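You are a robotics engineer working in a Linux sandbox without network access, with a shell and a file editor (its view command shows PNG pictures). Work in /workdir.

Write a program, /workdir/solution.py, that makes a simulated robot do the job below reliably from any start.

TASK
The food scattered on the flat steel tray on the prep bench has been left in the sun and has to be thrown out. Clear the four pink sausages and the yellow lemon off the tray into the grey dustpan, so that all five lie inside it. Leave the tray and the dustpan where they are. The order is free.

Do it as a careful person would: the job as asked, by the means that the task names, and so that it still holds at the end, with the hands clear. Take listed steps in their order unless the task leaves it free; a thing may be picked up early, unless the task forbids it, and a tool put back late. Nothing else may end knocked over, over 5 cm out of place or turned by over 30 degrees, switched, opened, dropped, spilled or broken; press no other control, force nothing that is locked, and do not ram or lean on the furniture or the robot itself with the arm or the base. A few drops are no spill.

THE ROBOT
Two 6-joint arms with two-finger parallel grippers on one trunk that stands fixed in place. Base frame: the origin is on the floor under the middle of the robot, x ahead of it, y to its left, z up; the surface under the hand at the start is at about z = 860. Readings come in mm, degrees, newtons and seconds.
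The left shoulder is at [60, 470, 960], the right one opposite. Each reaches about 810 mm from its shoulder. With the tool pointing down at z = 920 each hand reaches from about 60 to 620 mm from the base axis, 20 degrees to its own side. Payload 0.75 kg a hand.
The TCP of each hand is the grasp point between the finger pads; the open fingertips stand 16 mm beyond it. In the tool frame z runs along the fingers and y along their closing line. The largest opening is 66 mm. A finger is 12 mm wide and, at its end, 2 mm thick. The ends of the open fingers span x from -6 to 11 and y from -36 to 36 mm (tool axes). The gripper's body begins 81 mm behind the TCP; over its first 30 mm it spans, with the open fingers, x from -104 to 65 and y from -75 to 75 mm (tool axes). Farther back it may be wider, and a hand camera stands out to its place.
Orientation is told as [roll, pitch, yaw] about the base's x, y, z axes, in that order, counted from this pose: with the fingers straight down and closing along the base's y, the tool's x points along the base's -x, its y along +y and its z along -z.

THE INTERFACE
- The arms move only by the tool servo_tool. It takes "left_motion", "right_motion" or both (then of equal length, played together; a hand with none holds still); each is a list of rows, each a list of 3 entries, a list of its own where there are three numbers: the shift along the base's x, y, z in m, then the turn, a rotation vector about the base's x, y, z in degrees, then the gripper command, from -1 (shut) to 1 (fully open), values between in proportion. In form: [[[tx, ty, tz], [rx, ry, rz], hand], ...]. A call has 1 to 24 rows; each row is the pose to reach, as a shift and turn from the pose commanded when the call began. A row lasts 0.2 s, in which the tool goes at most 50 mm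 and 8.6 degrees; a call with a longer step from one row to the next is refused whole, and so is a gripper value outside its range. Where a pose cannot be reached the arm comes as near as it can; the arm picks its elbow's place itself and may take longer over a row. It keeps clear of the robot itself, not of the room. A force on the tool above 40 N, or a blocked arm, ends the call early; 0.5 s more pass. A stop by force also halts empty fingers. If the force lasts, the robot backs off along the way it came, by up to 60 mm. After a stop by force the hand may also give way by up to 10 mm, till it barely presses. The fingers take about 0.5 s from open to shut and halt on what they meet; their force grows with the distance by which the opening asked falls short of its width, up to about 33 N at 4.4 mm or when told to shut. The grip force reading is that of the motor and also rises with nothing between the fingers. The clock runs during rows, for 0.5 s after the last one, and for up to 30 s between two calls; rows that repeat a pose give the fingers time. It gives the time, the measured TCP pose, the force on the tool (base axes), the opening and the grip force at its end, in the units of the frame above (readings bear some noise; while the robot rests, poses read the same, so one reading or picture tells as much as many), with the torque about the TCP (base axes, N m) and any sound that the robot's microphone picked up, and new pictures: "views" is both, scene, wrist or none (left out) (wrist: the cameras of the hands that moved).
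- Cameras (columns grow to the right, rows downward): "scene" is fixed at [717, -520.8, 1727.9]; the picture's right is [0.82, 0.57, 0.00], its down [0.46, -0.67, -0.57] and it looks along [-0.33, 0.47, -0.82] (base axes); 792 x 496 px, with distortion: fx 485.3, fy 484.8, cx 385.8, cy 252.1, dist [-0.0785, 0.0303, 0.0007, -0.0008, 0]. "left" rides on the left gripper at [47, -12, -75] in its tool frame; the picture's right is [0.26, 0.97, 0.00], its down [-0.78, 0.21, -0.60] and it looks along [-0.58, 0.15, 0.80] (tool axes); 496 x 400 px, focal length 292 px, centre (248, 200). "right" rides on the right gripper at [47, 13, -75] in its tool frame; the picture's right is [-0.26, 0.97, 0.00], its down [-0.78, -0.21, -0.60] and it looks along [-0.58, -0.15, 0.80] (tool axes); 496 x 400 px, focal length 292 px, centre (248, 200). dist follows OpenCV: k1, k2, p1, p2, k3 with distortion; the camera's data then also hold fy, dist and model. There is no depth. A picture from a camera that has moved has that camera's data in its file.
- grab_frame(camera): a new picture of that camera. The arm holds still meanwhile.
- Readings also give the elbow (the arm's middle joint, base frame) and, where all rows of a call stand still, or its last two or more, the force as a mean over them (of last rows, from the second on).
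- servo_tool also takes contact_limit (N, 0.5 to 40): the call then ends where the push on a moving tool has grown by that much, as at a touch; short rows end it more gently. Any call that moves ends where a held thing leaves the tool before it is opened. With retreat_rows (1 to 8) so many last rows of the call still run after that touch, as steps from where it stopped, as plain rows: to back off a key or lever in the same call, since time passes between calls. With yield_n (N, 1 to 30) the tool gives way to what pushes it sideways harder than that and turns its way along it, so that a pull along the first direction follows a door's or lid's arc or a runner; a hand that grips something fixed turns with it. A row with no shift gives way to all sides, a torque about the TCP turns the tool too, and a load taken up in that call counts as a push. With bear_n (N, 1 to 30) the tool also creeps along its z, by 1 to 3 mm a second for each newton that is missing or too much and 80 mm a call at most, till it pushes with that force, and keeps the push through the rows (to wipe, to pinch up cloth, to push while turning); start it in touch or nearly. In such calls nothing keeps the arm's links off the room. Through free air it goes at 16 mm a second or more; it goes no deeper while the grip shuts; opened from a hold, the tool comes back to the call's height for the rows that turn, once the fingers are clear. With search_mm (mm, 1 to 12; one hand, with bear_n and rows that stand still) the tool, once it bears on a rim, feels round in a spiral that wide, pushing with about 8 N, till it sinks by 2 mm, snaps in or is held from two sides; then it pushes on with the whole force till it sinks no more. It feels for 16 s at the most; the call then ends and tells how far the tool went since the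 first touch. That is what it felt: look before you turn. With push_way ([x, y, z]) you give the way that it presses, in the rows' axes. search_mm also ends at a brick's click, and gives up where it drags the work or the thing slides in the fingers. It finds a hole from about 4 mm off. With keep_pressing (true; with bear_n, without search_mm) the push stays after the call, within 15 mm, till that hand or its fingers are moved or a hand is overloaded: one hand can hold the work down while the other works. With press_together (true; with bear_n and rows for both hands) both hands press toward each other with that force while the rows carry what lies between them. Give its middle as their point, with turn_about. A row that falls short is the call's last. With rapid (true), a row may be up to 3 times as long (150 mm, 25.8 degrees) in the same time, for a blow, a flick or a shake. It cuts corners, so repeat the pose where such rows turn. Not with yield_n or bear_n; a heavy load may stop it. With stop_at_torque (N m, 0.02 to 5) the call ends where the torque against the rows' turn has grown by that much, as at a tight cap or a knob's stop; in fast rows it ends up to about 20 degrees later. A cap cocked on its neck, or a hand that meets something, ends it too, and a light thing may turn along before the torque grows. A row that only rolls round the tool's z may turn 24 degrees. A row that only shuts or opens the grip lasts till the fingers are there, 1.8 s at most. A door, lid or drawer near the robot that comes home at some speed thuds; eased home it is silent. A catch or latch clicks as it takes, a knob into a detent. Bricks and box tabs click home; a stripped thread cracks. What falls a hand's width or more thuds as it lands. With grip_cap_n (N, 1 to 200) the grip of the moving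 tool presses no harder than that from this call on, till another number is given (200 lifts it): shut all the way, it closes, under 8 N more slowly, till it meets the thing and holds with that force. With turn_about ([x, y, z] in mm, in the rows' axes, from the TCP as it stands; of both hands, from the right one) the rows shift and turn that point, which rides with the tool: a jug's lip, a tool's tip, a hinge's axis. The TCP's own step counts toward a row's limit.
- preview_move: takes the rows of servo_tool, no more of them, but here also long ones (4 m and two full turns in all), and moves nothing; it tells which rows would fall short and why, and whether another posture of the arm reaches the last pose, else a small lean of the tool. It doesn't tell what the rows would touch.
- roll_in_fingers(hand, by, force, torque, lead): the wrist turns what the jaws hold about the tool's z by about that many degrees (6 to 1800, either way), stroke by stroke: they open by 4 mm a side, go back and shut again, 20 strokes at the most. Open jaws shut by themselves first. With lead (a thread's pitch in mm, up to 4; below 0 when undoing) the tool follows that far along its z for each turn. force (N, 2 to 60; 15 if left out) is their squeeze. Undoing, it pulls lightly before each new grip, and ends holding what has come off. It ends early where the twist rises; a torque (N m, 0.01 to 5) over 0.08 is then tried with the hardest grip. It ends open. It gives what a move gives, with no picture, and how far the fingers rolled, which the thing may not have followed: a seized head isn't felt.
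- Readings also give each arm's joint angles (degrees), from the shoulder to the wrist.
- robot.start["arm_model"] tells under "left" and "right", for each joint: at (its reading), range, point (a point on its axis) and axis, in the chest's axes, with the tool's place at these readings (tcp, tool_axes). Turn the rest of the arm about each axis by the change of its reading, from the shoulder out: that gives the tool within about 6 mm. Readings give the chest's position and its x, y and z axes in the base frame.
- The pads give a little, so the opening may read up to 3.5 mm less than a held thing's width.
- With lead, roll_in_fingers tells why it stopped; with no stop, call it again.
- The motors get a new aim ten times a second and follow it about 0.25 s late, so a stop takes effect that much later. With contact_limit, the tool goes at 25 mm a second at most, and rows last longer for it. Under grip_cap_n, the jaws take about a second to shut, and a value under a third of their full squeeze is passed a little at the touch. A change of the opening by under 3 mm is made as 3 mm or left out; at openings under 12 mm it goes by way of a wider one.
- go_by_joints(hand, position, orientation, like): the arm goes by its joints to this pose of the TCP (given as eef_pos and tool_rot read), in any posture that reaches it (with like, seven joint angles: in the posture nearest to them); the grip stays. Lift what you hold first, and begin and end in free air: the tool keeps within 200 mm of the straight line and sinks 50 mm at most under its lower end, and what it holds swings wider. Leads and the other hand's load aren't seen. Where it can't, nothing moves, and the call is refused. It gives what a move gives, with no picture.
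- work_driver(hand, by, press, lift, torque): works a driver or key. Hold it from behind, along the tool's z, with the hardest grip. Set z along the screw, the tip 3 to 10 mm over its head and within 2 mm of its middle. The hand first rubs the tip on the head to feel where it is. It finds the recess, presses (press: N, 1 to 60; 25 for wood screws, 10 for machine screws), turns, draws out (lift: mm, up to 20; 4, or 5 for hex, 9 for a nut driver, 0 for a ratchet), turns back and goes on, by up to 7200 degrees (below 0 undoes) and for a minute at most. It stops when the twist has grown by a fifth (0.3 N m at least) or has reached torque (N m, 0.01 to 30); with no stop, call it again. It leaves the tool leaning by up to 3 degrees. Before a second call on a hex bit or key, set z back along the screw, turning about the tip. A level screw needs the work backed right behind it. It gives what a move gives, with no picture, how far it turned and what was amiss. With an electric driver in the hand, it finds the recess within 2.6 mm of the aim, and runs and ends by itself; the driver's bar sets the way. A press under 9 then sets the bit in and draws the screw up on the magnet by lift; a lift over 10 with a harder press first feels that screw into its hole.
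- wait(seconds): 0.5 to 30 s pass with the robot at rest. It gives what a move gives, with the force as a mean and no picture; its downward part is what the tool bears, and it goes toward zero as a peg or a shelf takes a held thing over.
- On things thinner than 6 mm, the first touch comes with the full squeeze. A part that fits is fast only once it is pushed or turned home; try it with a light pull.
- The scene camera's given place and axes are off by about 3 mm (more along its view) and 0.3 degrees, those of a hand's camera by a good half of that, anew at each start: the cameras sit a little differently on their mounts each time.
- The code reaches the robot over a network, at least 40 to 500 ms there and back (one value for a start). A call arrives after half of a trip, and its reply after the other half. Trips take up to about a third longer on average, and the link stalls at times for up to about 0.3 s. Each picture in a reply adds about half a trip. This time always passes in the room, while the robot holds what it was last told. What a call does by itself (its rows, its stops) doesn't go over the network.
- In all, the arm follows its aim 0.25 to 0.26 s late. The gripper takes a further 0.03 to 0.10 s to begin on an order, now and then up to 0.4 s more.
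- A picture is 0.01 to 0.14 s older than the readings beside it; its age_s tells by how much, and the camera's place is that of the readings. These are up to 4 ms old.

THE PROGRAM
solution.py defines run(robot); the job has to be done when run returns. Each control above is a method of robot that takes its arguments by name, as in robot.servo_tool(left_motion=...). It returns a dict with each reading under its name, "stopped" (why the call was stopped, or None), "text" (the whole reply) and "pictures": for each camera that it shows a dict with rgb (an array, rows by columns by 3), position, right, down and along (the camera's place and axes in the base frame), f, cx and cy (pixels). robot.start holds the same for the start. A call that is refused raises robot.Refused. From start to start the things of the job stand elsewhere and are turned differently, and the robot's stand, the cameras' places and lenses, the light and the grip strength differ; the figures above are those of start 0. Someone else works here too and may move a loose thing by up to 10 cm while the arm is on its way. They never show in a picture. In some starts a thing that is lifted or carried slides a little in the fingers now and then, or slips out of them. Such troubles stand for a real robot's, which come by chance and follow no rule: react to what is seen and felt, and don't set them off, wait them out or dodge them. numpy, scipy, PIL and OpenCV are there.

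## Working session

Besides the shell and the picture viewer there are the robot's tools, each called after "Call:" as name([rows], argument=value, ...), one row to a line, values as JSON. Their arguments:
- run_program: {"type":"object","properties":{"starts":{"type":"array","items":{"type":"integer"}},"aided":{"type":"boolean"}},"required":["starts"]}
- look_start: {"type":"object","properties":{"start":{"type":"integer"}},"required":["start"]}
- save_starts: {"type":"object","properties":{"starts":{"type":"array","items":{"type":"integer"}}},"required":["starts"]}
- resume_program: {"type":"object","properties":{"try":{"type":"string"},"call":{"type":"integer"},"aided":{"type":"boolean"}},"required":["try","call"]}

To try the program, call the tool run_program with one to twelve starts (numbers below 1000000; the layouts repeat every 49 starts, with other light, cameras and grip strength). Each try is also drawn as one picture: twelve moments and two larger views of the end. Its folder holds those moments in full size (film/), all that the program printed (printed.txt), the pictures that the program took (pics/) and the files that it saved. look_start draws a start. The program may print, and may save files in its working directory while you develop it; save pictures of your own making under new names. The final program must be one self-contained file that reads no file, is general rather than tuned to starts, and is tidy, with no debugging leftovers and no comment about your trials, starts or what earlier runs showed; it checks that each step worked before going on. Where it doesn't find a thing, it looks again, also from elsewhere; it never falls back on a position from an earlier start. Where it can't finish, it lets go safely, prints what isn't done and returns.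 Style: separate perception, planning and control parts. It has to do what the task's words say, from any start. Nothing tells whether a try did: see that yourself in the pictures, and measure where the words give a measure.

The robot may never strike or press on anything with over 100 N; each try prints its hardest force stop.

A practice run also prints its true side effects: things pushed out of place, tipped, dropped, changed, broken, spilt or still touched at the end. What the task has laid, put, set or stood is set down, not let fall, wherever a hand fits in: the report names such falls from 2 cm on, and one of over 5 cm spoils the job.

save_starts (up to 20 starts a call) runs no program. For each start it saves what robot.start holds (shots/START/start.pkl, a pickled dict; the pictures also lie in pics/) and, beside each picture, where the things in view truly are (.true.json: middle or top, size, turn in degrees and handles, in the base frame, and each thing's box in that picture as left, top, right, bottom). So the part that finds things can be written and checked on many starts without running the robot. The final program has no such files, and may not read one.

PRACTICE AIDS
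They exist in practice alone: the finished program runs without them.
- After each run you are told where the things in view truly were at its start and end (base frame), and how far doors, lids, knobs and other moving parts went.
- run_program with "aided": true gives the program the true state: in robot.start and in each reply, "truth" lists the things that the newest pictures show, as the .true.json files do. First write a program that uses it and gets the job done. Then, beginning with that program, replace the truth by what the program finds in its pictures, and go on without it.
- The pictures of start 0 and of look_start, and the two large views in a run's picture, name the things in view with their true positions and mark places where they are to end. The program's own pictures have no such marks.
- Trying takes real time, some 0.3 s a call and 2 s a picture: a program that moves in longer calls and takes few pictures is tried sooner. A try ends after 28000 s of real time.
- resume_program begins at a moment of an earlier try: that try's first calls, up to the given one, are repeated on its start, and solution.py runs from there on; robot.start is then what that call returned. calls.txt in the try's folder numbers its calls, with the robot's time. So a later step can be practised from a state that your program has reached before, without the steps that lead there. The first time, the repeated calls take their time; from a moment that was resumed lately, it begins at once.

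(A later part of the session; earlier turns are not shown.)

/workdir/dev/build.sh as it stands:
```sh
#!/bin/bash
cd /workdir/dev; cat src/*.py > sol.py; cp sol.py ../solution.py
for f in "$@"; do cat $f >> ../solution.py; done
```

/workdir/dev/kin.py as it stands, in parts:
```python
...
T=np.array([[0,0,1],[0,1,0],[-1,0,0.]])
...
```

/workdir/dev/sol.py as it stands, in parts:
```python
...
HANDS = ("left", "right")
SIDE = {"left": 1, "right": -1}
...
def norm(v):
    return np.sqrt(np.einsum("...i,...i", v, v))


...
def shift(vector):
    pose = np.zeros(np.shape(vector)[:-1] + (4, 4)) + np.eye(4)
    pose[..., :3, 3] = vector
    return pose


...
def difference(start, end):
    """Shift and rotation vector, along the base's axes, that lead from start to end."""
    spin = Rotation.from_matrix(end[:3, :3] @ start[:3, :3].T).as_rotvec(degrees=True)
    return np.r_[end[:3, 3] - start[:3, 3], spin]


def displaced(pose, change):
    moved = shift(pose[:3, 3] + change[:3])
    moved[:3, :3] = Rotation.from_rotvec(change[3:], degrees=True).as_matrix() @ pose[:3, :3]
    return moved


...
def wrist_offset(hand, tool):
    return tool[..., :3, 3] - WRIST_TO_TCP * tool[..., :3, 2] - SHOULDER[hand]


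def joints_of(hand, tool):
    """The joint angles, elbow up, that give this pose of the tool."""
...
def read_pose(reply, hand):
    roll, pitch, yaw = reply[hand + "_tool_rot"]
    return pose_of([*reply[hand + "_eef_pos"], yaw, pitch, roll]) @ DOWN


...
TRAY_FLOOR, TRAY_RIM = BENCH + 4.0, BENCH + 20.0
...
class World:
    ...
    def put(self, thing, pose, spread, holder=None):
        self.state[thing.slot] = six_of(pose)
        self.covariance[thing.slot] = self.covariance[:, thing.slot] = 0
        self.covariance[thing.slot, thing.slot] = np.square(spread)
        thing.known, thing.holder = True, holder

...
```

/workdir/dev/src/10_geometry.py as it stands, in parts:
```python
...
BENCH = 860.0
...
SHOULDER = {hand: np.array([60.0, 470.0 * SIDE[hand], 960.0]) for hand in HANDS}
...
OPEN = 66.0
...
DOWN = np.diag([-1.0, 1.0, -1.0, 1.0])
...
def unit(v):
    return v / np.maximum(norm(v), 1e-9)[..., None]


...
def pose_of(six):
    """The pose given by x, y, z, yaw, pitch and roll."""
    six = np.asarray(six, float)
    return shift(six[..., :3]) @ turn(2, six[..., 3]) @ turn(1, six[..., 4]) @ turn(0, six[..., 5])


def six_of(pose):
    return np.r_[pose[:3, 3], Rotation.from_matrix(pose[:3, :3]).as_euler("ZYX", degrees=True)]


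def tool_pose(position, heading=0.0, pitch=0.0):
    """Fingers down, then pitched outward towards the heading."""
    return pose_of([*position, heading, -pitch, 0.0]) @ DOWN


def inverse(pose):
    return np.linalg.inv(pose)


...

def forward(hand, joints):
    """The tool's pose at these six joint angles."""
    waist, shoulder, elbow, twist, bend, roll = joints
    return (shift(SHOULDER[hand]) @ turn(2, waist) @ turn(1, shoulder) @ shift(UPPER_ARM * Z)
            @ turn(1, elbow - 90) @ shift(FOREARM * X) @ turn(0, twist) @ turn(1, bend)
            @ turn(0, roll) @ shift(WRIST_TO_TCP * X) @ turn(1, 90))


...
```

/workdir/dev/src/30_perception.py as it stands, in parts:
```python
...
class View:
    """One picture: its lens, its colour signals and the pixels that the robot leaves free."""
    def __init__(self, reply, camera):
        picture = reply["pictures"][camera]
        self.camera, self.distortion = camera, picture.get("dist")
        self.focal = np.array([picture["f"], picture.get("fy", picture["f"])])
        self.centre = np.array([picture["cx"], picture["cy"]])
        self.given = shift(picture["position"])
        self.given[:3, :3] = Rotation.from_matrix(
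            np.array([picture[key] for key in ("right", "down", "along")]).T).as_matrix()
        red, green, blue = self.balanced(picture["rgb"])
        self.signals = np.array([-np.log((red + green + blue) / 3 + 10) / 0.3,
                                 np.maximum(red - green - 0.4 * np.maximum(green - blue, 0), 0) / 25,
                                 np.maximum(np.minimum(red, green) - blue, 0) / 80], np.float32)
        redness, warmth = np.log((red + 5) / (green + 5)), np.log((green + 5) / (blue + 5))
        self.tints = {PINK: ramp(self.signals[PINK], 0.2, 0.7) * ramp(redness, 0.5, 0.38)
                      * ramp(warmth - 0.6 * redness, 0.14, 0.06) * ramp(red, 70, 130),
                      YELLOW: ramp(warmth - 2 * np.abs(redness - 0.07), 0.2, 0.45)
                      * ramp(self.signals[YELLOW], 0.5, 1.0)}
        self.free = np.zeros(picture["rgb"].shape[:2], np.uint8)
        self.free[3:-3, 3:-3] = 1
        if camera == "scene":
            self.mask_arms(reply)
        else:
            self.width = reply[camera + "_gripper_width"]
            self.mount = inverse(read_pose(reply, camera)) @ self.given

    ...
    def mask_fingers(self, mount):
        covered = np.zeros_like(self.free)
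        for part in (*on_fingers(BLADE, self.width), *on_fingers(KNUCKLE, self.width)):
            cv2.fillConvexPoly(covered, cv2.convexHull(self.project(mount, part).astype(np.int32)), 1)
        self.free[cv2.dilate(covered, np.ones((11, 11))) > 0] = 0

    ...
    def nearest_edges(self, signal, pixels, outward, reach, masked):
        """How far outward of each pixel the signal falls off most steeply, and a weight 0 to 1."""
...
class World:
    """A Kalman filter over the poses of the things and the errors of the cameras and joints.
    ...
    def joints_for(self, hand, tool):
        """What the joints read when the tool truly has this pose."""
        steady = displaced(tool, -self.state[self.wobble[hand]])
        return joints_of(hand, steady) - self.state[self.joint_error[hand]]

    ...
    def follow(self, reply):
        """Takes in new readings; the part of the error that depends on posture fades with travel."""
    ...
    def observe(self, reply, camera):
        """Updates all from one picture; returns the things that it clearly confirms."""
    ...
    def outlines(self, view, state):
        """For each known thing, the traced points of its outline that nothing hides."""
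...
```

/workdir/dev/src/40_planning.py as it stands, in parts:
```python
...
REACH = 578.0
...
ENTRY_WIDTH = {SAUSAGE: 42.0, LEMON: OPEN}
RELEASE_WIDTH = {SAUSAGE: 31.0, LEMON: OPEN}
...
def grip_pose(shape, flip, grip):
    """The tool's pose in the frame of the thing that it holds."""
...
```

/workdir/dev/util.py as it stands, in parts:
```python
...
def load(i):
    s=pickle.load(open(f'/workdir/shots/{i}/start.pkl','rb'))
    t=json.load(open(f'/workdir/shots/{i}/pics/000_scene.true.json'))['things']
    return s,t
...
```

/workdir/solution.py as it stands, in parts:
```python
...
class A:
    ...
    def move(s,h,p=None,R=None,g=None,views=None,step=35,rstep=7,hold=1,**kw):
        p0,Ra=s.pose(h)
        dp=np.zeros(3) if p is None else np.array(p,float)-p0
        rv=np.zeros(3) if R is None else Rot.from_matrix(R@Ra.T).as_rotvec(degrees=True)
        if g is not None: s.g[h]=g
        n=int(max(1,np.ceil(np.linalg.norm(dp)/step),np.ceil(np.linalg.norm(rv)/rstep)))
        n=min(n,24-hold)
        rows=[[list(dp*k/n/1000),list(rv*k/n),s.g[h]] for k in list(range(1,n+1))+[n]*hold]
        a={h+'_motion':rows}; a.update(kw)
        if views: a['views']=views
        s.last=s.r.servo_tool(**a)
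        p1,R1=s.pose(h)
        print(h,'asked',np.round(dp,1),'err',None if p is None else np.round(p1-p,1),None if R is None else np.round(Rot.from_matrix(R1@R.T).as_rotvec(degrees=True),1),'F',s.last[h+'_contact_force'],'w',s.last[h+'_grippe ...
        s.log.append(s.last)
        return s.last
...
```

View /workdir/dev/m0.png

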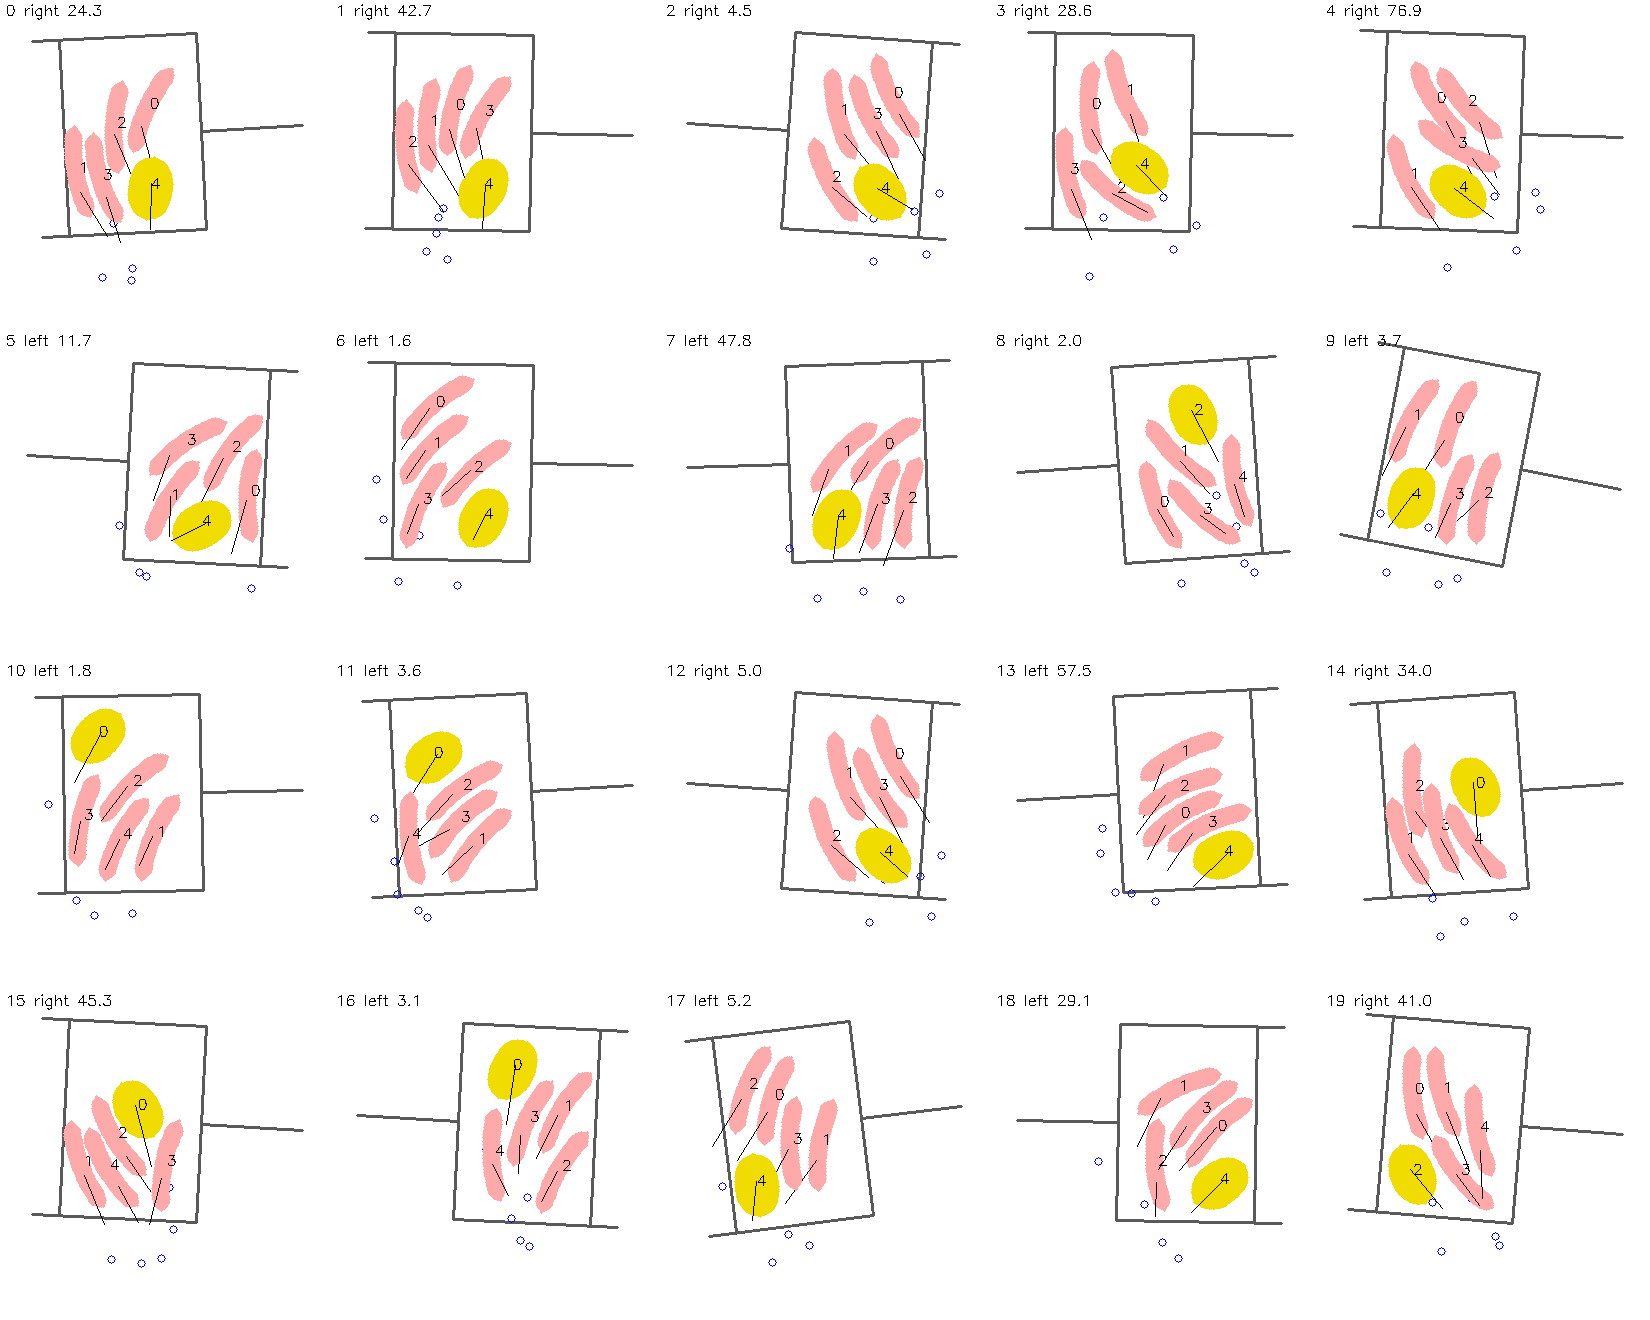

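```bash
cd /workdir/dev; python - <<'EOF'
import pickle,numpy as np
from sol import *
np.set_printoptions(precision=2,suppress=True,linewidth=200)
A=[]
for run in (0,2,7):
    log=pickle.load(open(f'/workdir/runs/005_start{run}/log.pkl','rb'));prev={h:joints_of(h,read_pose(log[0],h)) for h in HANDS};pc={h:read_pose(log[0],h) for h in HANDS}
    for r in log[1:]:
        h=r['hand'];T=shift(r['cmd'][0]);T[:3,:3]=r['cmd'][1];qc=joints_of(h,T);q=joints_of(h,read_pose(r,h))
        before=joints_of(h,displaced(T,0.25*difference(T,pc[h])));A.append((qc-q,qc-before,q,SIDE[h],norm(wrist_offset(h,T)[:2])));pc[h]=T
L,D,Q,S,Rr=[np.array(x) for x in zip(*A)]
for j in range(6):
    m=abs(D[:,j])>1.0;s=np.sign(D[m,j]);rr=(Rr[m]-450)/150;M=np.c_[s,s*rr,s*0+1,rr,S[m],S[m]*rr]
    c,*_=np.linalg.lstsq(M,L[m,j],rcond=None);print(j,m.sum(),c,'rms',np.std(L[m,j]-M@c).round(2))
EOF
```

```text
0 63 [-0.08  0.22  0.01 -0.05 -0.22 -0.27] rms 0.2
1 71 [ 1.    0.28 -0.22 -0.31  0.01  0.04] rms 0.39
2 93 [ 0.39 -0.12 -0.74 -0.54  0.06 -0.06] rms 0.61
3 61 [-0.19  0.51 -0.07  0.13  0.51  1.09] rms 0.61
4 107 [ 0.1   0.19  0.07  0.02 -0.02 -0.  ] rms 0.56
5 81 [ 0.12  0.55  0.05 -0.09 -0.35 -0.54] rms 0.55
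```

```bash
cd /workdir/dev; cat > src/50_control.py <<'EOF'
# ================================================================ control

ROW_TIME, MOST_ROWS = 0.2, 24


class Arms:
    """Moves the hands to true poses, leading each joint by what its friction holds back."""

    def __init__(self, robot, world):
        self.robot, self.world, self.reply = robot, world, robot.start
        self.command = {hand: read_pose(self.reply, hand) for hand in HANDS}
        self.opening = {hand: OPEN for hand in HANDS}
        self.bias = {hand: np.zeros(6) for hand in HANDS}
        self.sense = {hand: np.zeros(6) for hand in HANDS}

    def width(self, hand):
        return self.reply[hand + "_gripper_width"]

    @staticmethod
    def friction(hand, joints):
        """The lead, in degrees, that each joint needs before it moves."""
        radius = norm(wrist_offset(hand, forward(hand, joints))[:2])
        return np.array([0.12, 0.15 + radius / 540, 0.5, 0.2, 0.25, 0.2])

    def send(self, hand, commands, **options):
        """Plays commanded poses; tells whether they all ran."""
        for first in range(0, len(commands), MOST_ROWS):
            batch = commands[first:first + MOST_ROWS]
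            steps = [difference(self.command[hand], pose) for pose in batch]
            grip = 2 * self.opening[hand] / OPEN - 1
            rows = [[(step[:3] / 1000).tolist(), step[3:].tolist(), grip] for step in steps]
            self.reply = self.robot.servo_tool(**{hand + "_motion": rows}, **options)
            self.world.follow(self.reply)
            if self.reply["stopped"]:
                self.command[hand] = read_pose(self.reply, hand)
                self.bias[hand], self.sense[hand] = np.zeros(6), np.zeros(6)
                return False
            self.command[hand] = batch[-1]
        return True

    def move(self, hand, waypoints, speed=150.0):
        """Goes through true poses along straight lines; tells whether nothing stopped the hand."""
        world, path = self.world, [self.world.tool(hand)]
        for waypoint in waypoints:
            path += between(path[-1], waypoint, speed * ROW_TIME, 7.0)
        start = world.joints[hand]
        commands, lead = [self.command[hand]], joints_of(hand, self.command[hand]) - start
        sense, turned = self.sense[hand].copy(), start.copy()
        for pose in path[1:]:
            joints = world.joints_for(hand, pose)
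            moving = np.abs(joints - turned) > 0.06
            sense[moving], turned[moving] = np.sign(joints - turned)[moving], joints[moving]
            lead = np.where(moving, self.bias[hand] + sense * self.friction(hand, joints), lead)
            commands += between(commands[-1], forward(hand, joints + lead), 48.0, 8.4)
        if not self.send(hand, commands[1:] + commands[-1:]):
            return False
        joints = world.joints[hand]
        lead = joints_of(hand, self.command[hand]) - joints
        driven = (turned != start) & (sense != 0)
        self.bias[hand][driven] = (lead - sense * self.friction(hand, joints))[driven]
        self.sense[hand] = sense
        return True

    def settle(self, hand, target, speed=60.0, within=1.2):
        """Moves to a true pose and corrects what remains; tells whether nothing stopped the hand."""
        for _ in range(4):
            error = difference(self.world.tool(hand), target)
            if norm(error[:3]) < within and norm(error[3:]) < 1.0:
                break
            if not self.move(hand, [target], speed):
                return False
        return True

    def grip(self, hand, opening, **options):
        self.opening[hand] = opening
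        return self.send(hand, 3 * [self.command[hand]], **options)

    def look(self, camera):
        """Takes a picture; returns the things that it confirms."""
        picture = self.robot.grab_frame(camera=camera)
        return self.world.observe({**self.reply, "pictures": picture["pictures"]}, camera)


EOF
python - <<'EOF'
p='src/10_geometry.py';s=open(p).read()
s=s.replace('''def forward(hand''','''def between(start, end, longest, widest):
    """Even steps from start to end, none longer or turning wider than given."""
    change = difference(start, end)
    count = int(max(norm(change[:3]) / longest, norm(change[3:]) / widest)) + 1
    return [displaced(start, change * (step + 1) / count) for step in range(count)]


def forward(hand''')
open(p,'w').write(s)
p='src/40_planning.py';s=open(p).read()
s+='''def within_reach(hand, tool):
    """The same pose, drawn back towards the shoulder if it is too far."""
    x, y, z = offset = wrist_offset(hand, tool)
    excess = np.hypot(x, y) - np.sqrt(max((REACH + 8) ** 2 - z * z, 0))
    return shift(-max(excess, 0) * unit(offset * [1, 1, 0])) @ tool


def lookout(hand, spot, height=190.0, swing=0.0):
    """A pose, as upright as the reach allows, from which the hand's camera sees this spot."""
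    x, y = spot[:2] - SHOULDER[hand][:2]
    heading = 0.8 * np.degrees(np.arctan2(y, x)) + swing
    for pitch in range(0, 41, 5):
        tool = tool_pose([*spot[:2], BENCH], heading, pitch)
        sight = unit(tool[:3, :3] @ [-0.33, 0.1 * SIDE[hand], 1])
        tool = shift(sight * (height - 2 * pitch) / sight[2]) @ tool @ shift(14 * -X)
        if norm(wrist_offset(hand, tool)) < REACH:
            break
    return within_reach(hand, tool)


'''
open(p,'w').write(s)
EOF
cat > trace.py <<'EOF'


# ---- development tracing
import pickle as _pk, time as _tm
np.set_printoptions(precision=1, suppress=True, linewidth=220)
_LOG = open("trace.txt", "w"); _N = [0]
def T(*a): print(*a, file=_LOG, flush=True)
def _draw(w, reply, cam):
    v = View(reply, cam)
    if cam != 'scene': v.mask_fingers(shift(w.state[w.mount_error[cam]]) @ v.mount)
    im = reply['pictures'][cam]['rgb'][..., ::-1].copy()
    for th, P, uv, n, g in w.outlines(v, w.state):
        off, wt = v.nearest_edges(th.shape.signal, uv, n, 3, True)
        for u, a, o in zip(uv, wt, off): cv2.circle(im, tuple(int(round(x * 8)) for x in u), 10, (0, 200, 0) if a > 0.4 and abs(o) < 2.5 else (0, 0, 255), -1, cv2.LINE_AA, 3)
    cv2.putText(im, f"{_N[0]}", (5, im.shape[0] - 10), 0, 0.8, (255, 255, 0), 2)
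    cv2.imwrite(f"v{_N[0]:03d}.jpg", im)
_obs = World.observe
def _observe(w, reply, cam):
    _N[0] += 1; t0 = _tm.process_time(); before = w.tool(cam) if cam != 'scene' else None
    _pk.dump((w.state, w.covariance, w.joints, [(t.known, t.holder) for t in [w.pan] + w.food], {k: v for k, v in reply.items() if k != 'pictures'}, {cam: reply['pictures'][cam]}), open(f"o{_N[0]:03d}.pkl", "wb"))
    out = _obs(w, reply, cam); _draw(w, reply, cam)
    T(f"  look {_N[0]} {cam} t={reply['t']:.0f} cpu={_tm.process_time()-t0:.1f}", ''.join('+' if t in out else ('.' if t.known else 'X') for t in [w.pan] + w.food), '' if before is None else difference(before, w.tool(cam)))
    return out
World.observe = _observe
_mv = Arms.move
def _move(a, hand, wps, *args, **kw):
    ok = _mv(a, hand, wps, *args, **kw); r = a.reply
    T(f"  move {hand[0]} to", wps[-1][:3, 3], 'err', difference(wps[-1], a.world.tool(hand)), 'F', np.array(r[hand + '_contact_force']), 'w', r[hand + '_gripper_width'], 'd', round(norm(wrist_offset(hand, read_pose(r, hand)))), r['stopped'] or '')
    return ok
Arms.move = _move
_gr = Arms.grip
def _grip(a, hand, opening, **kw):
    ok = _gr(a, hand, opening, **kw); r = a.reply
    T(f"  grip {hand[0]} {opening} {kw} ->", r[hand + '_gripper_width'], r[hand + '_finger_force'], r['stopped'] or '')
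    return ok
Arms.grip = _grip
EOF
cat > x1.py <<'EOF'
def run(robot):
    w = World(robot.start); a = Arms(robot, w)
    for cam in ("scene",) + HANDS: w.observe(robot.start, cam)
    for h, o in (("right", "left"), ("left", "right")):
        a.move(o, [tool_pose([250, 330 * SIDE[o], 1120])])
        sau = sorted(w.food[1:], key=lambda t: -SIDE[h] * w.pose(t)[1, 3])
        for swing in (0, 25 * SIDE[h]):
            a.move(h, [lookout(h, w.pose(sau[1])[:3, 3], swing=swing)]); a.look(h)
        for th, s, ph, cap in ((sau[0], 0, 20, 6), (sau[1], 28, 40, 6)) if h == "right" else ((sau[0], 42, 40, 6), (sau[1], 42, 35, 200), (w.food[0], 0, 35, 12)):
            sh = th.shape; flip = 0 if w.pose(th)[0, 0] > 0 else 180
            G = grip_pose(sh, flip, np.array([s, ph, 0.]))
            def target(): return pose_of(six_of(w.pose(th)) * [1, 1, 1, 1, 0, 0]) @ G
            T('PICK', sh.name, s, ph, cap, six_of(w.pose(th)))
            a.move(h, [shift(25 * Z) @ target() @ shift(-70 * Z)]); a.look(h)
            a.opening[h] = ENTRY_WIDTH[sh]
            a.move(h, [target() @ shift(-45 * Z)], 80); a.look(h)
            a.settle(h, target() @ shift(-25 * Z)); a.look(h)
            a.settle(h, target()); a.look(h)
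            T('  rel', difference(target(), w.tool(h)))
            a.grip(h, 0, grip_cap_n=cap); rest = w.pose(th); t0 = w.tool(h)
            w.put(th, inverse(w.tool(h) @ DOWN) @ rest, [3, 2, 3, 4, 6, 6], h); T('  inhand', w.state[th.slot])
            a.look(h); T('  inhand', w.state[th.slot])
            a.move(h, [shift(50 * Z) @ t0], 80); a.look(h); T('  inhand', w.state[th.slot])
            a.move(h, [shift([0, -60 * SIDE[h], 70]) @ t0, shift(50 * Z) @ t0], 150); r = robot.wait(seconds=3); a.look(h); T('  inhand', w.state[th.slot])
            r = robot.grab_frame(camera='scene'); T('  truth', [(t['centre'], t['yaw'], t.get('tilt')) for t in r['truth'] if t['name'] == sh.name and t['centre'][2] > 900], six_of(w.pose(th)))
            a.settle(h, shift(3 * Z) @ t0)
            p = w.pose(th); a.grip(h, RELEASE_WIDTH[sh]); w.put(th, pose_of(six_of(p) * [1, 1, 0, 1, 0, 0] + [0, 0, TRAY_FLOOR + sh.radius, 0, 0, 0]), w.RESTING / [4, 4, 1, 3, 1, 1])
            a.move(h, [shift(70 * Z) @ t0 @ shift(-50 * Z)], 100); a.grip(h, OPEN); a.look(h); T('  after', difference(rest, w.pose(th)))
        a.move(h, [tool_pose([250, 330 * SIDE[h], 1120])])
EOF
./build.sh trace.py x1.py; python -c "import ast;ast.parse(open('../solution.py').read())"
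```

```text
(no output)
```

Call:
run_program(starts=[0], aided=true)

```text
start 0: the program ran to its end; ended at 241 s after 146 calls; force stops 0; side effects: sausage broken; picture: runs/007_start0/film.png
truly, at the start (base frame, mm): lemon middle [340.0, -15.0, 892.0], turned 0.0 degrees; dustpan middle [635.0, -61.0, 892.0], turned 93.0 degrees; sausage middle [350.0, -140.0, 876.0], turned 2.0 degrees; sausage middle [360.0, -80.0, 876.0], turned -2.0 degrees; sausage middle [345.0, 45.0, 876.0], turned 2.0 degrees; sausage middle [350.0, 100.0, 876.0], turned 0.0 degrees; steel tray middle [350.0, -20.0, 870.0], turned -90.0 degrees; potato middle [370.0, 280.0, 886.0], turned 0.0 degrees
truly, at the end (base frame, mm): lemon middle [341.0, -12.0, 892.0], turned -1.0 degrees; dustpan middle [635.0, -61.0, 892.0], turned 93.0 degrees; sausage middle [351.0, -140.0, 876.0], turned 1.0 degrees; sausage middle [362.0, -76.0, 876.0], turned -1.0 degrees; sausage middle [343.0, 35.0, 872.0], turned -10.0 degrees; sausage middle [350.0, 105.0, 876.0], turned 2.0 degrees; potato middle [370.0, 280.0, 886.0], turned 0.0 degrees; steel tray middle [350.0, -20.0, 870.0], turned -90.0 degrees; serving spoon middle [330.0, 700.0, 871.0], turned -90.0 degrees; berry bowl middle [570.0, 485.0, 894.0], turned -90.0 degrees
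truly, parts that move: middle bench drawer slides from 0 (shut) to 360 (open) mm: 0 at the start, 0 to 0 on the way, 0 at the end
```

```bash
cd /workdir/runs; d=$(ls -d */ | tail -1); echo $d; cat $d/trace.txt
```

```text
007_start0/
  look 1 scene t=0 cpu=2.1 ++++++ 
  look 2 left t=0 cpu=0.2 ++++.+ [-0.3  2.7  0.3  1.3 -2.   0.5]
  look 3 right t=0 cpu=0.2 ++++++ [ 3.1 -4.3 -1.4 -2.2 -0.8 -0.7]
  move l to [ 250.  330. 1120.] err [ 0.2  0.1  3.5 -0.2  0.4 -0. ] F [ 8.4 -6.6  5.1] w 66.0 d 435 
  move r to [ 308.5  -96.4 1050. ] err [-2.2 -1.3 -4.5  0.   1.4 -0. ] F [1.  3.9 7.4] w 66.0 d 531 
  look 4 right t=8 cpu=0.2 ++++++ [-0.5  1.3  0.5 -0.4  0.2 -0.2]
  move r to [ 304.6  -74.9 1050. ] err [ 1.7 -0.7 -0.4 -0.1 -0.9  0.2] F [-10.8 -19.4  -9.4] w 66.0 d 544 
  look 5 right t=11 cpu=0.2 ++++++ [-0.2  0.4  0.7 -0.2 -0.1 -0. ]
PICK sausage 0 20 6 [ 346.5 -139.   875.6    2.    -0.3   -0. ]
  move r to [ 322.9 -136.3  976.7] err [-1.  -0.   1.7 -0.1  0.1  0.3] F [ 9.7 13.7  1.3] w 66.0 d 431 
  look 6 right t=14 cpu=0.2 +...++ [-0.3 -1.7 -0.7 -0.1  0.  -0. ]
  move r to [ 331.6 -136.5  928.3] err [-1.2 -0.9 -0.3  0.1 -0.3 -0. ] F [-1.8 -1.1  3.7] w 42.0 d 413 
  look 7 right t=16 cpu=0.2 +...++ [ 0.2  0.1  0.   0.  -0.  -0.1]
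  move r to [ 338.5 -136.3  909.6] err [ 0.5 -1.   1.8  0.2 -0.4 -0.1] F [1.1 2.6 6.6] w 42.0 d 411 
  move r to [ 338.5 -136.3  909.6] err [ 0.4  0.3 -0.5 -0.1  0.5 -0.1] F [ -7.8 -12.9  -1.3] w 42.0 d 414 
  look 8 right t=20 cpu=0.1 +...+. [ 0.2 -0.1  0.2  0.1 -0.  -0.1]
  move r to [ 347.  -136.   886.2] err [ 0.8 -1.2 -2.5  0.1  0.1  0.2] F [2.  3.4 5.9] w 42.0 d 408 
  move r to [ 347.  -136.   886.2] err [ 1.9  1.7  2.9 -0.1 -0.5 -0.3] F [-1.  -2.9 -7.9] w 42.0 d 412 
  move r to [ 347.  -136.   886.2] err [-3.1 -0.5 -2.5  0.2  0.5  0.1] F [ 7.9 14.8 -2.4] w 42.0 d 407 
  move r to [ 347.  -136.   886.2] err [ 2.  -0.3  1.8 -0.  -0.4 -0.2] F [ -7.2 -12.5  -1.1] w 42.0 d 410 
  look 9 right t=27 cpu=0.1 ....+. [ 0.1  0.2  0.   0.  -0.  -0.1]
  rel [ 2.1 -0.1  1.6  0.  -0.5 -0.2]
  grip r 0 {'grip_cap_n': 6} -> 24.2 4.0 
  inhand [ -7.7  -3.2 -10.3   0.2  20.2  -0.1]
  look 10 right t=31 cpu=0.1 ....+. [-0.  0.  0.  0.  0. -0.]
  inhand [ -7.7  -2.8 -11.5  -0.4  19.2   0. ]
  move r to [ 350.1 -136.3  938.4] err [-0.4  0.7 -2.6 -0.4  0.6  0.3] F [ -1.   -0.8 -10.1] w 24.2 d 429 
  look 11 right t=34 cpu=0.1 ....++ [-0.  -0.2 -0.  -0.   0.  -0. ]
  inhand [ -7.6  -2.8 -11.6  -0.5  18.8  -0.1]
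  move r to [ 350.1 -136.3  938.4] err [-1.4  0.8 -0.3  0.3 -0.1  0.1] F [ 9.8 15.5 -1.3] w 24.2 d 427 
  look 12 right t=37 cpu=0.2 ....++ [-0. -0. -0. -0.  0. -0.]
  inhand [ -7.4  -3.5 -11.1  -0.7  19.4  -0.6]
  truth [([348.0, -140.0, 926.0], 1.0, 1)] [ 345.7 -139.   925.     1.2   -1.1   -0.1]
  move r to [ 350.1 -136.3  891.4] err [ 0.6 -1.8  2.3  0.4 -0.2 -0. ] F [1.  3.4 5.8] w 24.2 d 410 
  move r to [ 350.1 -136.3  891.4] err [ 1.8 -0.7  0.1 -0.1 -0.  -0.2] F [ -8.  -13.   -1.3] w 24.2 d 413 
  move r to [ 350.1 -136.3  891.4] err [-1.3  1.4  0.   0.1  0.3 -0.1] F [ 5.3  6.6 -4.7] w 24.2 d 413 
  move r to [ 350.1 -136.3  891.4] err [ 0.4 -0.2 -0.6 -0.3 -0.4  0.3] F [ 7.8 13.3 -2.7] w 24.2 d 411 
  grip r 31.0 {} -> 31.2 0.0 
  move r to [ 332.6 -136.8 1005.2] err [-0.2  1.  -0.4  0.   0.2 -0.4] F [  0.2   0.5 -10. ] w 31.2 d 451 
  grip r 66.0 {} -> 66.0 0.1 
  look 13 right t=54 cpu=0.1 +...++ [-0.6  0.1 -0.  -0.  -0.   0.3]
  after [ 1.1 -0.3 -0.2  0.1  0.3 -0.5]
PICK sausage 28 40 6 [356.5 -79.4 876.4  -1.7  -0.    0.1]
  move r to [280.9 -83.  964.8] err [ 2.4 -0.8  2.3  0.3  0.   0.5] F [1.4 2.6 6.7] w 66.0 d 410 
  look 14 right t=57 cpu=0.2 ++.+++ [ 0.8 -0.4 -0.  -0.2 -0.2  0.1]
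  move r to [297.  -81.3 920.7] err [-1.4  0.7 -0.4 -0.1 -0.4 -0.4] F [0.8 3.5 6.7] w 42.7 d 403 
  look 15 right t=60 cpu=0.2 +...++ [ 0.1 -0.2  0.5 -0.  -0.1 -0. ]
  move r to [309.6 -79.8 905.6] err [-1.3  1.1  1.2  0.   0.1  0.1] F [ -5.5 -13.1   1.6] w 42.7 d 404 
  move r to [309.6 -79.8 905.6] err [-0.7 -0.9 -2.2 -0.  -0.   0.2] F [1.  2.4 5.9] w 42.7 d 401 
  move r to [309.6 -79.8 905.6] err [ 0.4 -0.6 -0.  -0.5 -0.   0.1] F [ -3.4 -12.8  -0.1] w 42.7 d 404 
  look 16 right t=65 cpu=0.2 +....+ [ 0.   0.  -0.1  0.  -0.1 -0.1]
  move r to [325.6 -77.8 886.5] err [ 0.6  0.7 -0.1  0.4 -0.1  0.1] F [ -4.5 -12.3   2.2] w 42.7 d 405 
  look 17 right t=68 cpu=0.2 +....+ [ 0.   0.   0.1 -0.1 -0.1 -0. ]
  rel [ 0.6  0.7 -0.   0.4 -0.2 -0. ]
  grip r 0 {'grip_cap_n': 6} -> 24.2 4.9 
  inhand [ 15.9  -6.8 -26.4 -10.8  39.3  -7.6]
  look 18 right t=72 cpu=0.3 +..... [ 0.1  0.  -0.  -0.  -0.1 -0. ]
  inhand [ 17.8  -5.2 -26.2 -10.8  37.7  -7.5]
  move r to [326.8 -76.5 936.6] err [-0.8 -0.3 -4.3 -0.7  0.8 -0.1] F [  0.1  -0.9 -10.7] w 24.2 d 420 
  look 19 right t=75 cpu=0.2 +...++ [-0.6  0.7 -0.3  0.1  0.1  0.1]
  inhand [ 17.7  -4.1 -27.3  -9.3  37.9  -8. ]
  move r to [326.8 -76.5 936.6] err [ 0.5 -0.1  0.2  0.2 -0.2  0. ] F [ 4.8 17.7 -3.1] w 24.2 d 418 
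  look 20 right t=78 cpu=0.2 ++..++ [-0.3 -0.1 -0.1 -0.   0.   0. ]
  inhand [ 17.4  -4.4 -26.7  -9.2  38.7  -7.9]
  truth [([361.0, -78.0, 927.0], 0.0, 1)] [357.8 -77.5 927.6  -0.6  -1.3  -1.1]
  move r to [326.8 -76.5 889.6] err [ 0.5 -1.4  3.   0.1 -0.1 -0.1] F [0.4 3.7 6.5] w 24.1 d 406 
  move r to [326.8 -76.5 889.6] err [ 1.1  0.3  0.7  0.2 -0.1  0.2] F [ -4.  -13.1   1. ] w 24.1 d 406 
  move r to [326.8 -76.5 889.6] err [ 0.7  0.5 -0.   0.5 -0.1 -0.4] F [-1.9 -7.7  3.1] w 24.1 d 407 
  grip r 31.0 {} -> 31.1 0.1 
  move r to [294.7 -80.7 994.8] err [-1.6  2.8  0.5 -0.7  0.4  0.2] F [ 1.7 -0.2 -9.8] w 31.1 d 432 
  grip r 66.0 {} -> 66.0 0.0 
  look 21 right t=94 cpu=0.2 ++.+++ [ 0.1 -0.5 -0.3 -0.   0.   0.1]
  after [ 2.1  3.1 -0.7 -0.   0.3  1.4]
  move r to [ 250. -330. 1120.] err [ 1.  -1.3  5.9  0.8 -0.2 -0.7] F [-1.   1.4 -8.8] w 66.0 d 431 
  move r to [ 250. -330. 1120.] err [-0.2 -1.4 -0.3 -0.2 -0.1  0.1] F [ 1.2 -0.2  8.1] w 66.0 d 427 
  move l to [ 293.5   66.9 1050. ] err [-0.6 -0.2 -5.5  0.1  0.7  0.4] F [-9.8 18.1 -9. ] w 66.0 d 547 
  look 22 left t=103 cpu=0.2 ++++++ [-0.6 -0.8 -0.7  0.  -0.4  0.1]
  move l to [ 289.3   44.4 1050. ] err [-0.4 -0.3 -1.9  0.3 -0.7 -0.2] F [-9.1 17.6 -7.1] w 66.0 d 563 
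  look 23 left t=106 cpu=0.2 ++++++ [ 0.3  0.1 -0.5  0.1  0.   0. ]
PICK sausage 42 40 6 [346.6 100.2 876.6   0.1  -0.2   0.1]
  move l to [257.8  88.1 965. ] err [-1.1  2.2  2.4  0.3 -0.4 -0.5] F [ 2.2 -2.2  3.7] w 66.0 d 444 
  look 24 left t=110 cpu=0.2 ..++.. [ 0.5  1.8 -0.5  0.3  0.1  0.4]
  move l to [274.1  92.  920.9] err [-1.1  0.7 -0.  -0.  -0.2 -0.1] F [-0.4 -3.1  5.5] w 42.0 d 430 
  look 25 left t=112 cpu=0.1 ..++.. [ 0.3 -0.1 -0.   0.  -0.   0. ]
  move l to [286.6  94.8 905.6] err [ 1.9  0.7 -0.5 -0.1 -0.  -0.2] F [-0.5 -3.5  5.1] w 42.0 d 427 
  move l to [286.6  94.8 905.6] err [-0.2 -1.4 -0.1 -0.4  0.2  0.2] F [-2.5 15.5  0.3] w 42.0 d 429 
  move l to [286.6  94.8 905.6] err [-1.1  1.3 -0.3  0.7  0.   0.1] F [  3.7 -14.8  -4.3] w 42.0 d 428 
  move l to [286.6  94.8 905.6] err [-0.9 -1.7 -1.3 -0.2  0.1 -0.5] F [  3.3 -14.2  -3.2] w 42.0 d 427 
  look 26 left t=119 cpu=0.1 ..++.. [ 0.2  0.1 -0.1  0.   0.  -0. ]
  move l to [302.3  98.4 886.5] err [ 0.4 -0.8  2.7 -0.2 -0.3  0.3] F [-0.3 -3.4  6.2] w 42.0 d 426 
  move l to [302.3  98.4 886.5] err [-0.3  1.2 -1.3  0.2  0.5 -0.1] F [-1.2 -1.5  5.5] w 42.0 d 424 
  move l to [302.3  98.4 886.5] err [ 1.2 -1.2  1.  -0.4 -0.4  0.1] F [-2.6 13.4  1.1] w 42.0 d 425 
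  move l to [302.3  98.4 886.5] err [-1.4  2.4 -2.2  0.6  0.2 -0.1] F [ 1.8 -4.   5.4] w 42.0 d 423 
  look 27 left t=126 cpu=0.1 ..+... [-0.  -0.1 -0.1  0.   0.  -0. ]
  rel [-1.5  2.3 -2.2  0.6  0.2 -0.1]
  grip l 0 {'grip_cap_n': 6} -> 23.7 3.6 
  inhand [ 30.1 -11.6 -34.6 -16.4  38.5 -11.3]
  look 28 left t=130 cpu=0.1 ..+... [-0.  0.  0. -0. -0. -0.]
  inhand [ 31.4 -11.1 -33.3 -17.4  39.9 -11.2]
  move l to [300.6 101.5 934. ] err [-0.4 -2.9  0.9 -0.3  0.2 -0. ] F [ 0.  -1.4 -8.1] w 22.7 d 437 
  look 29 left t=133 cpu=0.2 ...+.. [-0.1 -0.3  0.2 -0.1 -0.1  0. ]
  inhand [ 31.5 -11.1 -33.2 -17.4  40.1 -11.3]
  move l to [300.6 101.5 934. ] err [-1.2 -0.1  0.1 -0.1 -0.2 -0.3] F [  4.  -17.2  -0.8] w 22.8 d 434 
  look 30 left t=136 cpu=1.0 ...+.. [ 0.1 -0.1  0.1 -0.  -0.1  0. ]
  inhand [ 31.5 -11.1 -33.2 -17.5  40.3 -11.3]
  truth [([343.0, 106.0, 903.0], 1.0, 42)] [346.2 100.2 929.   -0.9   1.5   0.7]
  move l to [300.6 101.5 887. ] err [-0.2  1.8  0.4 -0.2 -0.4  0. ] F [-0.8 -4.1  5.8] w 22.8 d 421 
  move l to [300.6 101.5 887. ] err [ 0.  -1.2 -0.   0.2  0.4  0. ] F [-3.8 12.8 -0.4] w 22.7 d 426 
  move l to [300.6 101.5 887. ] err [-0.2 -0.1 -0.9  0.  -0.2  0. ] F [  4.4 -16.6  -2.8] w 22.8 d 423 
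  grip l 31.0 {} -> 30.7 0.2 
  move l to [269.4  93.8 992.3] err [-0.4 -2.3  1.6 -0.1  0.2 -0.1] F [ 1.3 -0.5 -8.2] w 30.7 d 458 
  grip l 66.0 {} -> 65.7 0.1 
  look 31 left t=154 cpu=0.2 ..++.. [-0.1 -0.7 -0.2 -0.1  0.   0.2]
  after [ 0.4  3.2 -0.4  0.   0.   1.6]
PICK sausage 42 35 200 [342.7  32.8 876.3 -11.1  -0.1   0. ]
  move l to [259.   38.5 968.7] err [ 0.2  0.8 -2.3 -0.3  0.5  0. ] F [-3.2 15.  -1.8] w 65.7 d 473 
  look 32 left t=157 cpu=0.2 ++++.+ [ 1.2  0.1 -0.5  0.2 -0.1  0. ]
  move l to [271.5  39.5 923.5] err [ 2.4  1.6  0.9  0.2 -0.3  0. ] F [-0.6 -2.4  6.1] w 46.8 d 462 
  look 33 left t=159 cpu=0.2 +.++.. [ 0.1 -0.   0.1  0.1 -0.   0.1]
  move l to [283.   39.8 907.3] err [-0.7  0.3 -0.8  0.1  0.2 -0.1] F [-0.6 -3.2  5.6] w 40.8 d 460 
  look 34 left t=162 cpu=0.2 +..+.. [ 0.  -0.   0.1  0.  -0.   0. ]
  move l to [297.3  40.4 886.7] err [-0.3  0.5  0.8 -0.2 -0.3  0. ] F [-1.1 -2.3  4.4] w 40.8 d 457 
  look 35 left t=165 cpu=0.1 +..+.. [ 0.  -0.1 -0.2 -0.   0.   0. ]
  rel [-0.3  0.5  0.7 -0.2 -0.2  0. ]
  grip l 0 {'grip_cap_n': 200} -> 15.0 33.1 
  inhand [ 29.7  -9.1 -33.1 -15.5  34.1  -8.8]
  look 36 left t=167 cpu=0.2 ...... [-0.  0. -0. -0.  0.  0.]
  inhand [ 29.7  -9.2 -33.2 -15.   33.5  -8.7]
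  move l to [297.4  41.4 936.5] err [ 0.3 -1.8 -1.4  0.3  0.5 -0.1] F [ 0.2  0.9 -9.1] w 13.0 d 472 
  look 37 left t=170 cpu=0.2 .++... [ 0.2  0.  -0.2  0.  -0.   0. ]
  inhand [ 30.2  -9.7 -33.4 -13.8  34.9  -8.8]
  move l to [297.4  41.4 936.5] err [ 0.6  2.1 -1.1 -0.   0.2  0.1] F [  4.6 -19.3  -1.6] w 12.9 d 467 
  look 38 left t=173 cpu=0.2 .++... [-0. -0. -0.  0.  0.  0.]
  inhand [ 30.4  -9.6 -33.2 -13.8  34.7  -8.7]
  truth [([345.0, 41.0, 926.0], -7.0, 2)] [342.3  35.5 925.6  -9.2   0.5  -1. ]
  move l to [297.4  41.4 889.5] err [-0.2  0.7  1.4 -0.3 -0.3  0.1] F [ 1.5 -2.7  6. ] w 12.9 d 456 
  move l to [297.4  41.4 889.5] err [ 0.6 -2.   0.9  0.  -0.3 -0.2] F [-4.  15.5 -1. ] w 12.9 d 459 
  move l to [297.4  41.4 889.5] err [-0.9  0.2 -1.4  0.1  0.1  0.2] F [  4.6 -17.   -4.9] w 12.8 d 458 
  move l to [297.4  41.4 889.5] err [ 0.6  1.1 -0.6  0.2 -0.  -0.2] F [  3.  -13.   -5.4] w 12.8 d 456 
  grip l 31.0 {} -> 30.9 0.1 
  move l to [268.6  40.4 997.3] err [ 0.1 -0.5  2.  -0.1  0.4  0. ] F [ 1.6  0.3 -8.7] w 30.8 d 487 
  grip l 66.0 {} -> 65.8 0.1 
  look 39 left t=192 cpu=0.2 ++++.+ [ 0.3  1.6 -0.2  0.1 -0.1 -0. ]
  after [-0.4 -7.7 -1.  -0.   0.2  1. ]
PICK lemon 0 35 12 [342.  -13.1 892.8 179.9   1.    0. ]
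  move l to [302.8 -13.1 980.7] err [-1.1  0.5 -3.4  0.3  0.1 -0.1] F [-6.4 19.2 -3.7] w 65.8 d 531 
  look 40 left t=195 cpu=0.2 ++++++ [ 0.4  0.2 -0.1  0.1 -0.  -0. ]
  move l to [317.4 -13.2 935.2] err [ 1.2  1.4 -0.5  0.   0.1 -0.1] F [ 0.4 -4.2  5.9] w 65.8 d 521 
  look 41 left t=197 cpu=0.2 ++.+.+ [ 0.4  0.4  0.   0.  -0.1 -0. ]
  move l to [329.  -13.4 918.9] err [-1.1 -1.7 -0.2 -0.4 -0.3 -0.1] F [-6.3 16.2  0.3] w 65.8 d 521 
  move l to [329.  -13.4 918.9] err [-0.1 -0.2  0.  -0.   0.2  0.2] F [-7.3 19.  -1.2] w 65.8 d 522 
  look 42 left t=201 cpu=0.2 ++...+ [ 0.1  0.   0.1 -0.  -0.  -0. ]
  move l to [343.3 -13.6 898.5] err [-2.5  0.5  2.   0.1 -0.2 -0.2] F [-3.7  3.1  7.9] w 65.8 d 521 
  move l to [343.3 -13.6 898.5] err [ 0.5 -2.1  1.6 -0.2 -0.  -0.4] F [-8.8 15.5  4.1] w 65.8 d 523 
  move l to [343.3 -13.6 898.5] err [ 1.3 -0.7  0.3  0.3 -0.6 -0.5] F [  4.1 -14.5  10.1] w 65.3 d 522 
  move l to [343.3 -13.6 898.5] err [ 0.7  1.5  0.9  0.  -0.1  0.5] F [ 3.9 -9.9  0. ] w 65.5 d 521 
  look 43 left t=208 cpu=0.2 +..... [-0.1  0.1 -0.  -0.  -0.1 -0.1]
  rel [ 0.5  1.7  0.9 -0.  -0.2  0.3]
  grip l 0 {'grip_cap_n': 12} -> 53.5 9.6 
  inhand [ -2.5  -3.6  -3.3 178.8 -33.1   0.5]
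  look 44 left t=211 cpu=0.2 +..... [-0.1 -0.   0.  -0.  -0.  -0. ]
  inhand [ -2.2  -2.9  -2.3 178.7 -33.5   0.5]
  move l to [342.6 -10.1 947.1] err [ -3.1   0.5 -11.6   0.4   1.3   0.1] F [ 0.2  1.6 -8.9] w 53.2 d 532 
  look 45 left t=214 cpu=0.2 +.+..+ [ 0.  -0.  -0.1 -0.   0.   0.1]
  inhand [ -2.   -2.8  -1.7 178.8 -33.1   0.5]
  move l to [342.6 -10.1 947.1] err [1.3 1.3 0.6 0.4 0.1 0.1] F [  8.4 -24.5   0.3] w 53.1 d 534 
  look 46 left t=218 cpu=0.2 +.+..+ [ 0.2 -0.   0.   0.   0.   0. ]
  inhand [ -1.6  -2.7  -1.2 179.  -33.1   0.5]
  truth [([341.0, -10.0, 945.0], -1.0, 2)] [343.4 -11.5 945.7 179.9   1.   -0.3]
  move l to [342.6 -10.1 900.1] err [ 1.   0.4  1.1 -0.1 -0.2  0. ] F [ 2.1 -3.9  4.9] w 53.1 d 521 
  move l to [342.6 -10.1 900.1] err [-0.1 -0.5  1.2 -0.2  0.2  0.3] F [-6.6 20.2 -1.4] w 53.1 d 522 
  move l to [342.6 -10.1 900.1] err [-0.3  0.4 -1.4  0.1  0.1 -0.2] F [ 1.1 -3.3  3.8] w 53.1 d 521 
  move l to [342.6 -10.1 900.1] err [ 0.9  0.3  0.1  0.1 -0.3 -0.1] F [-6.3 18.2 -1.3] w 53.1 d 521 
  grip l 66.0 {} -> 66.0 0.0 
  move l to [ 314.5  -10.2 1008.4] err [-0.1 -0.4  1.7 -0.2 -0.2 -0.1] F [ 0.7 -0.2 -7.7] w 66.0 d 545 
  grip l 66.0 {} -> 66.0 0.1 
  look 47 left t=236 cpu=0.2 +++..+ [-0.6 -0.3 -0.2  0.  -0.1  0.1]
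  after [ 1.6  2.2 -0.1  0.   1.1 -1.2]
  move l to [ 250.  330. 1120.] err [ 0.2 -2.1 13.1 -0.9  0.2 -0.5] F [ 5.5 -5.9  1.4] w 66.0 d 441 
```

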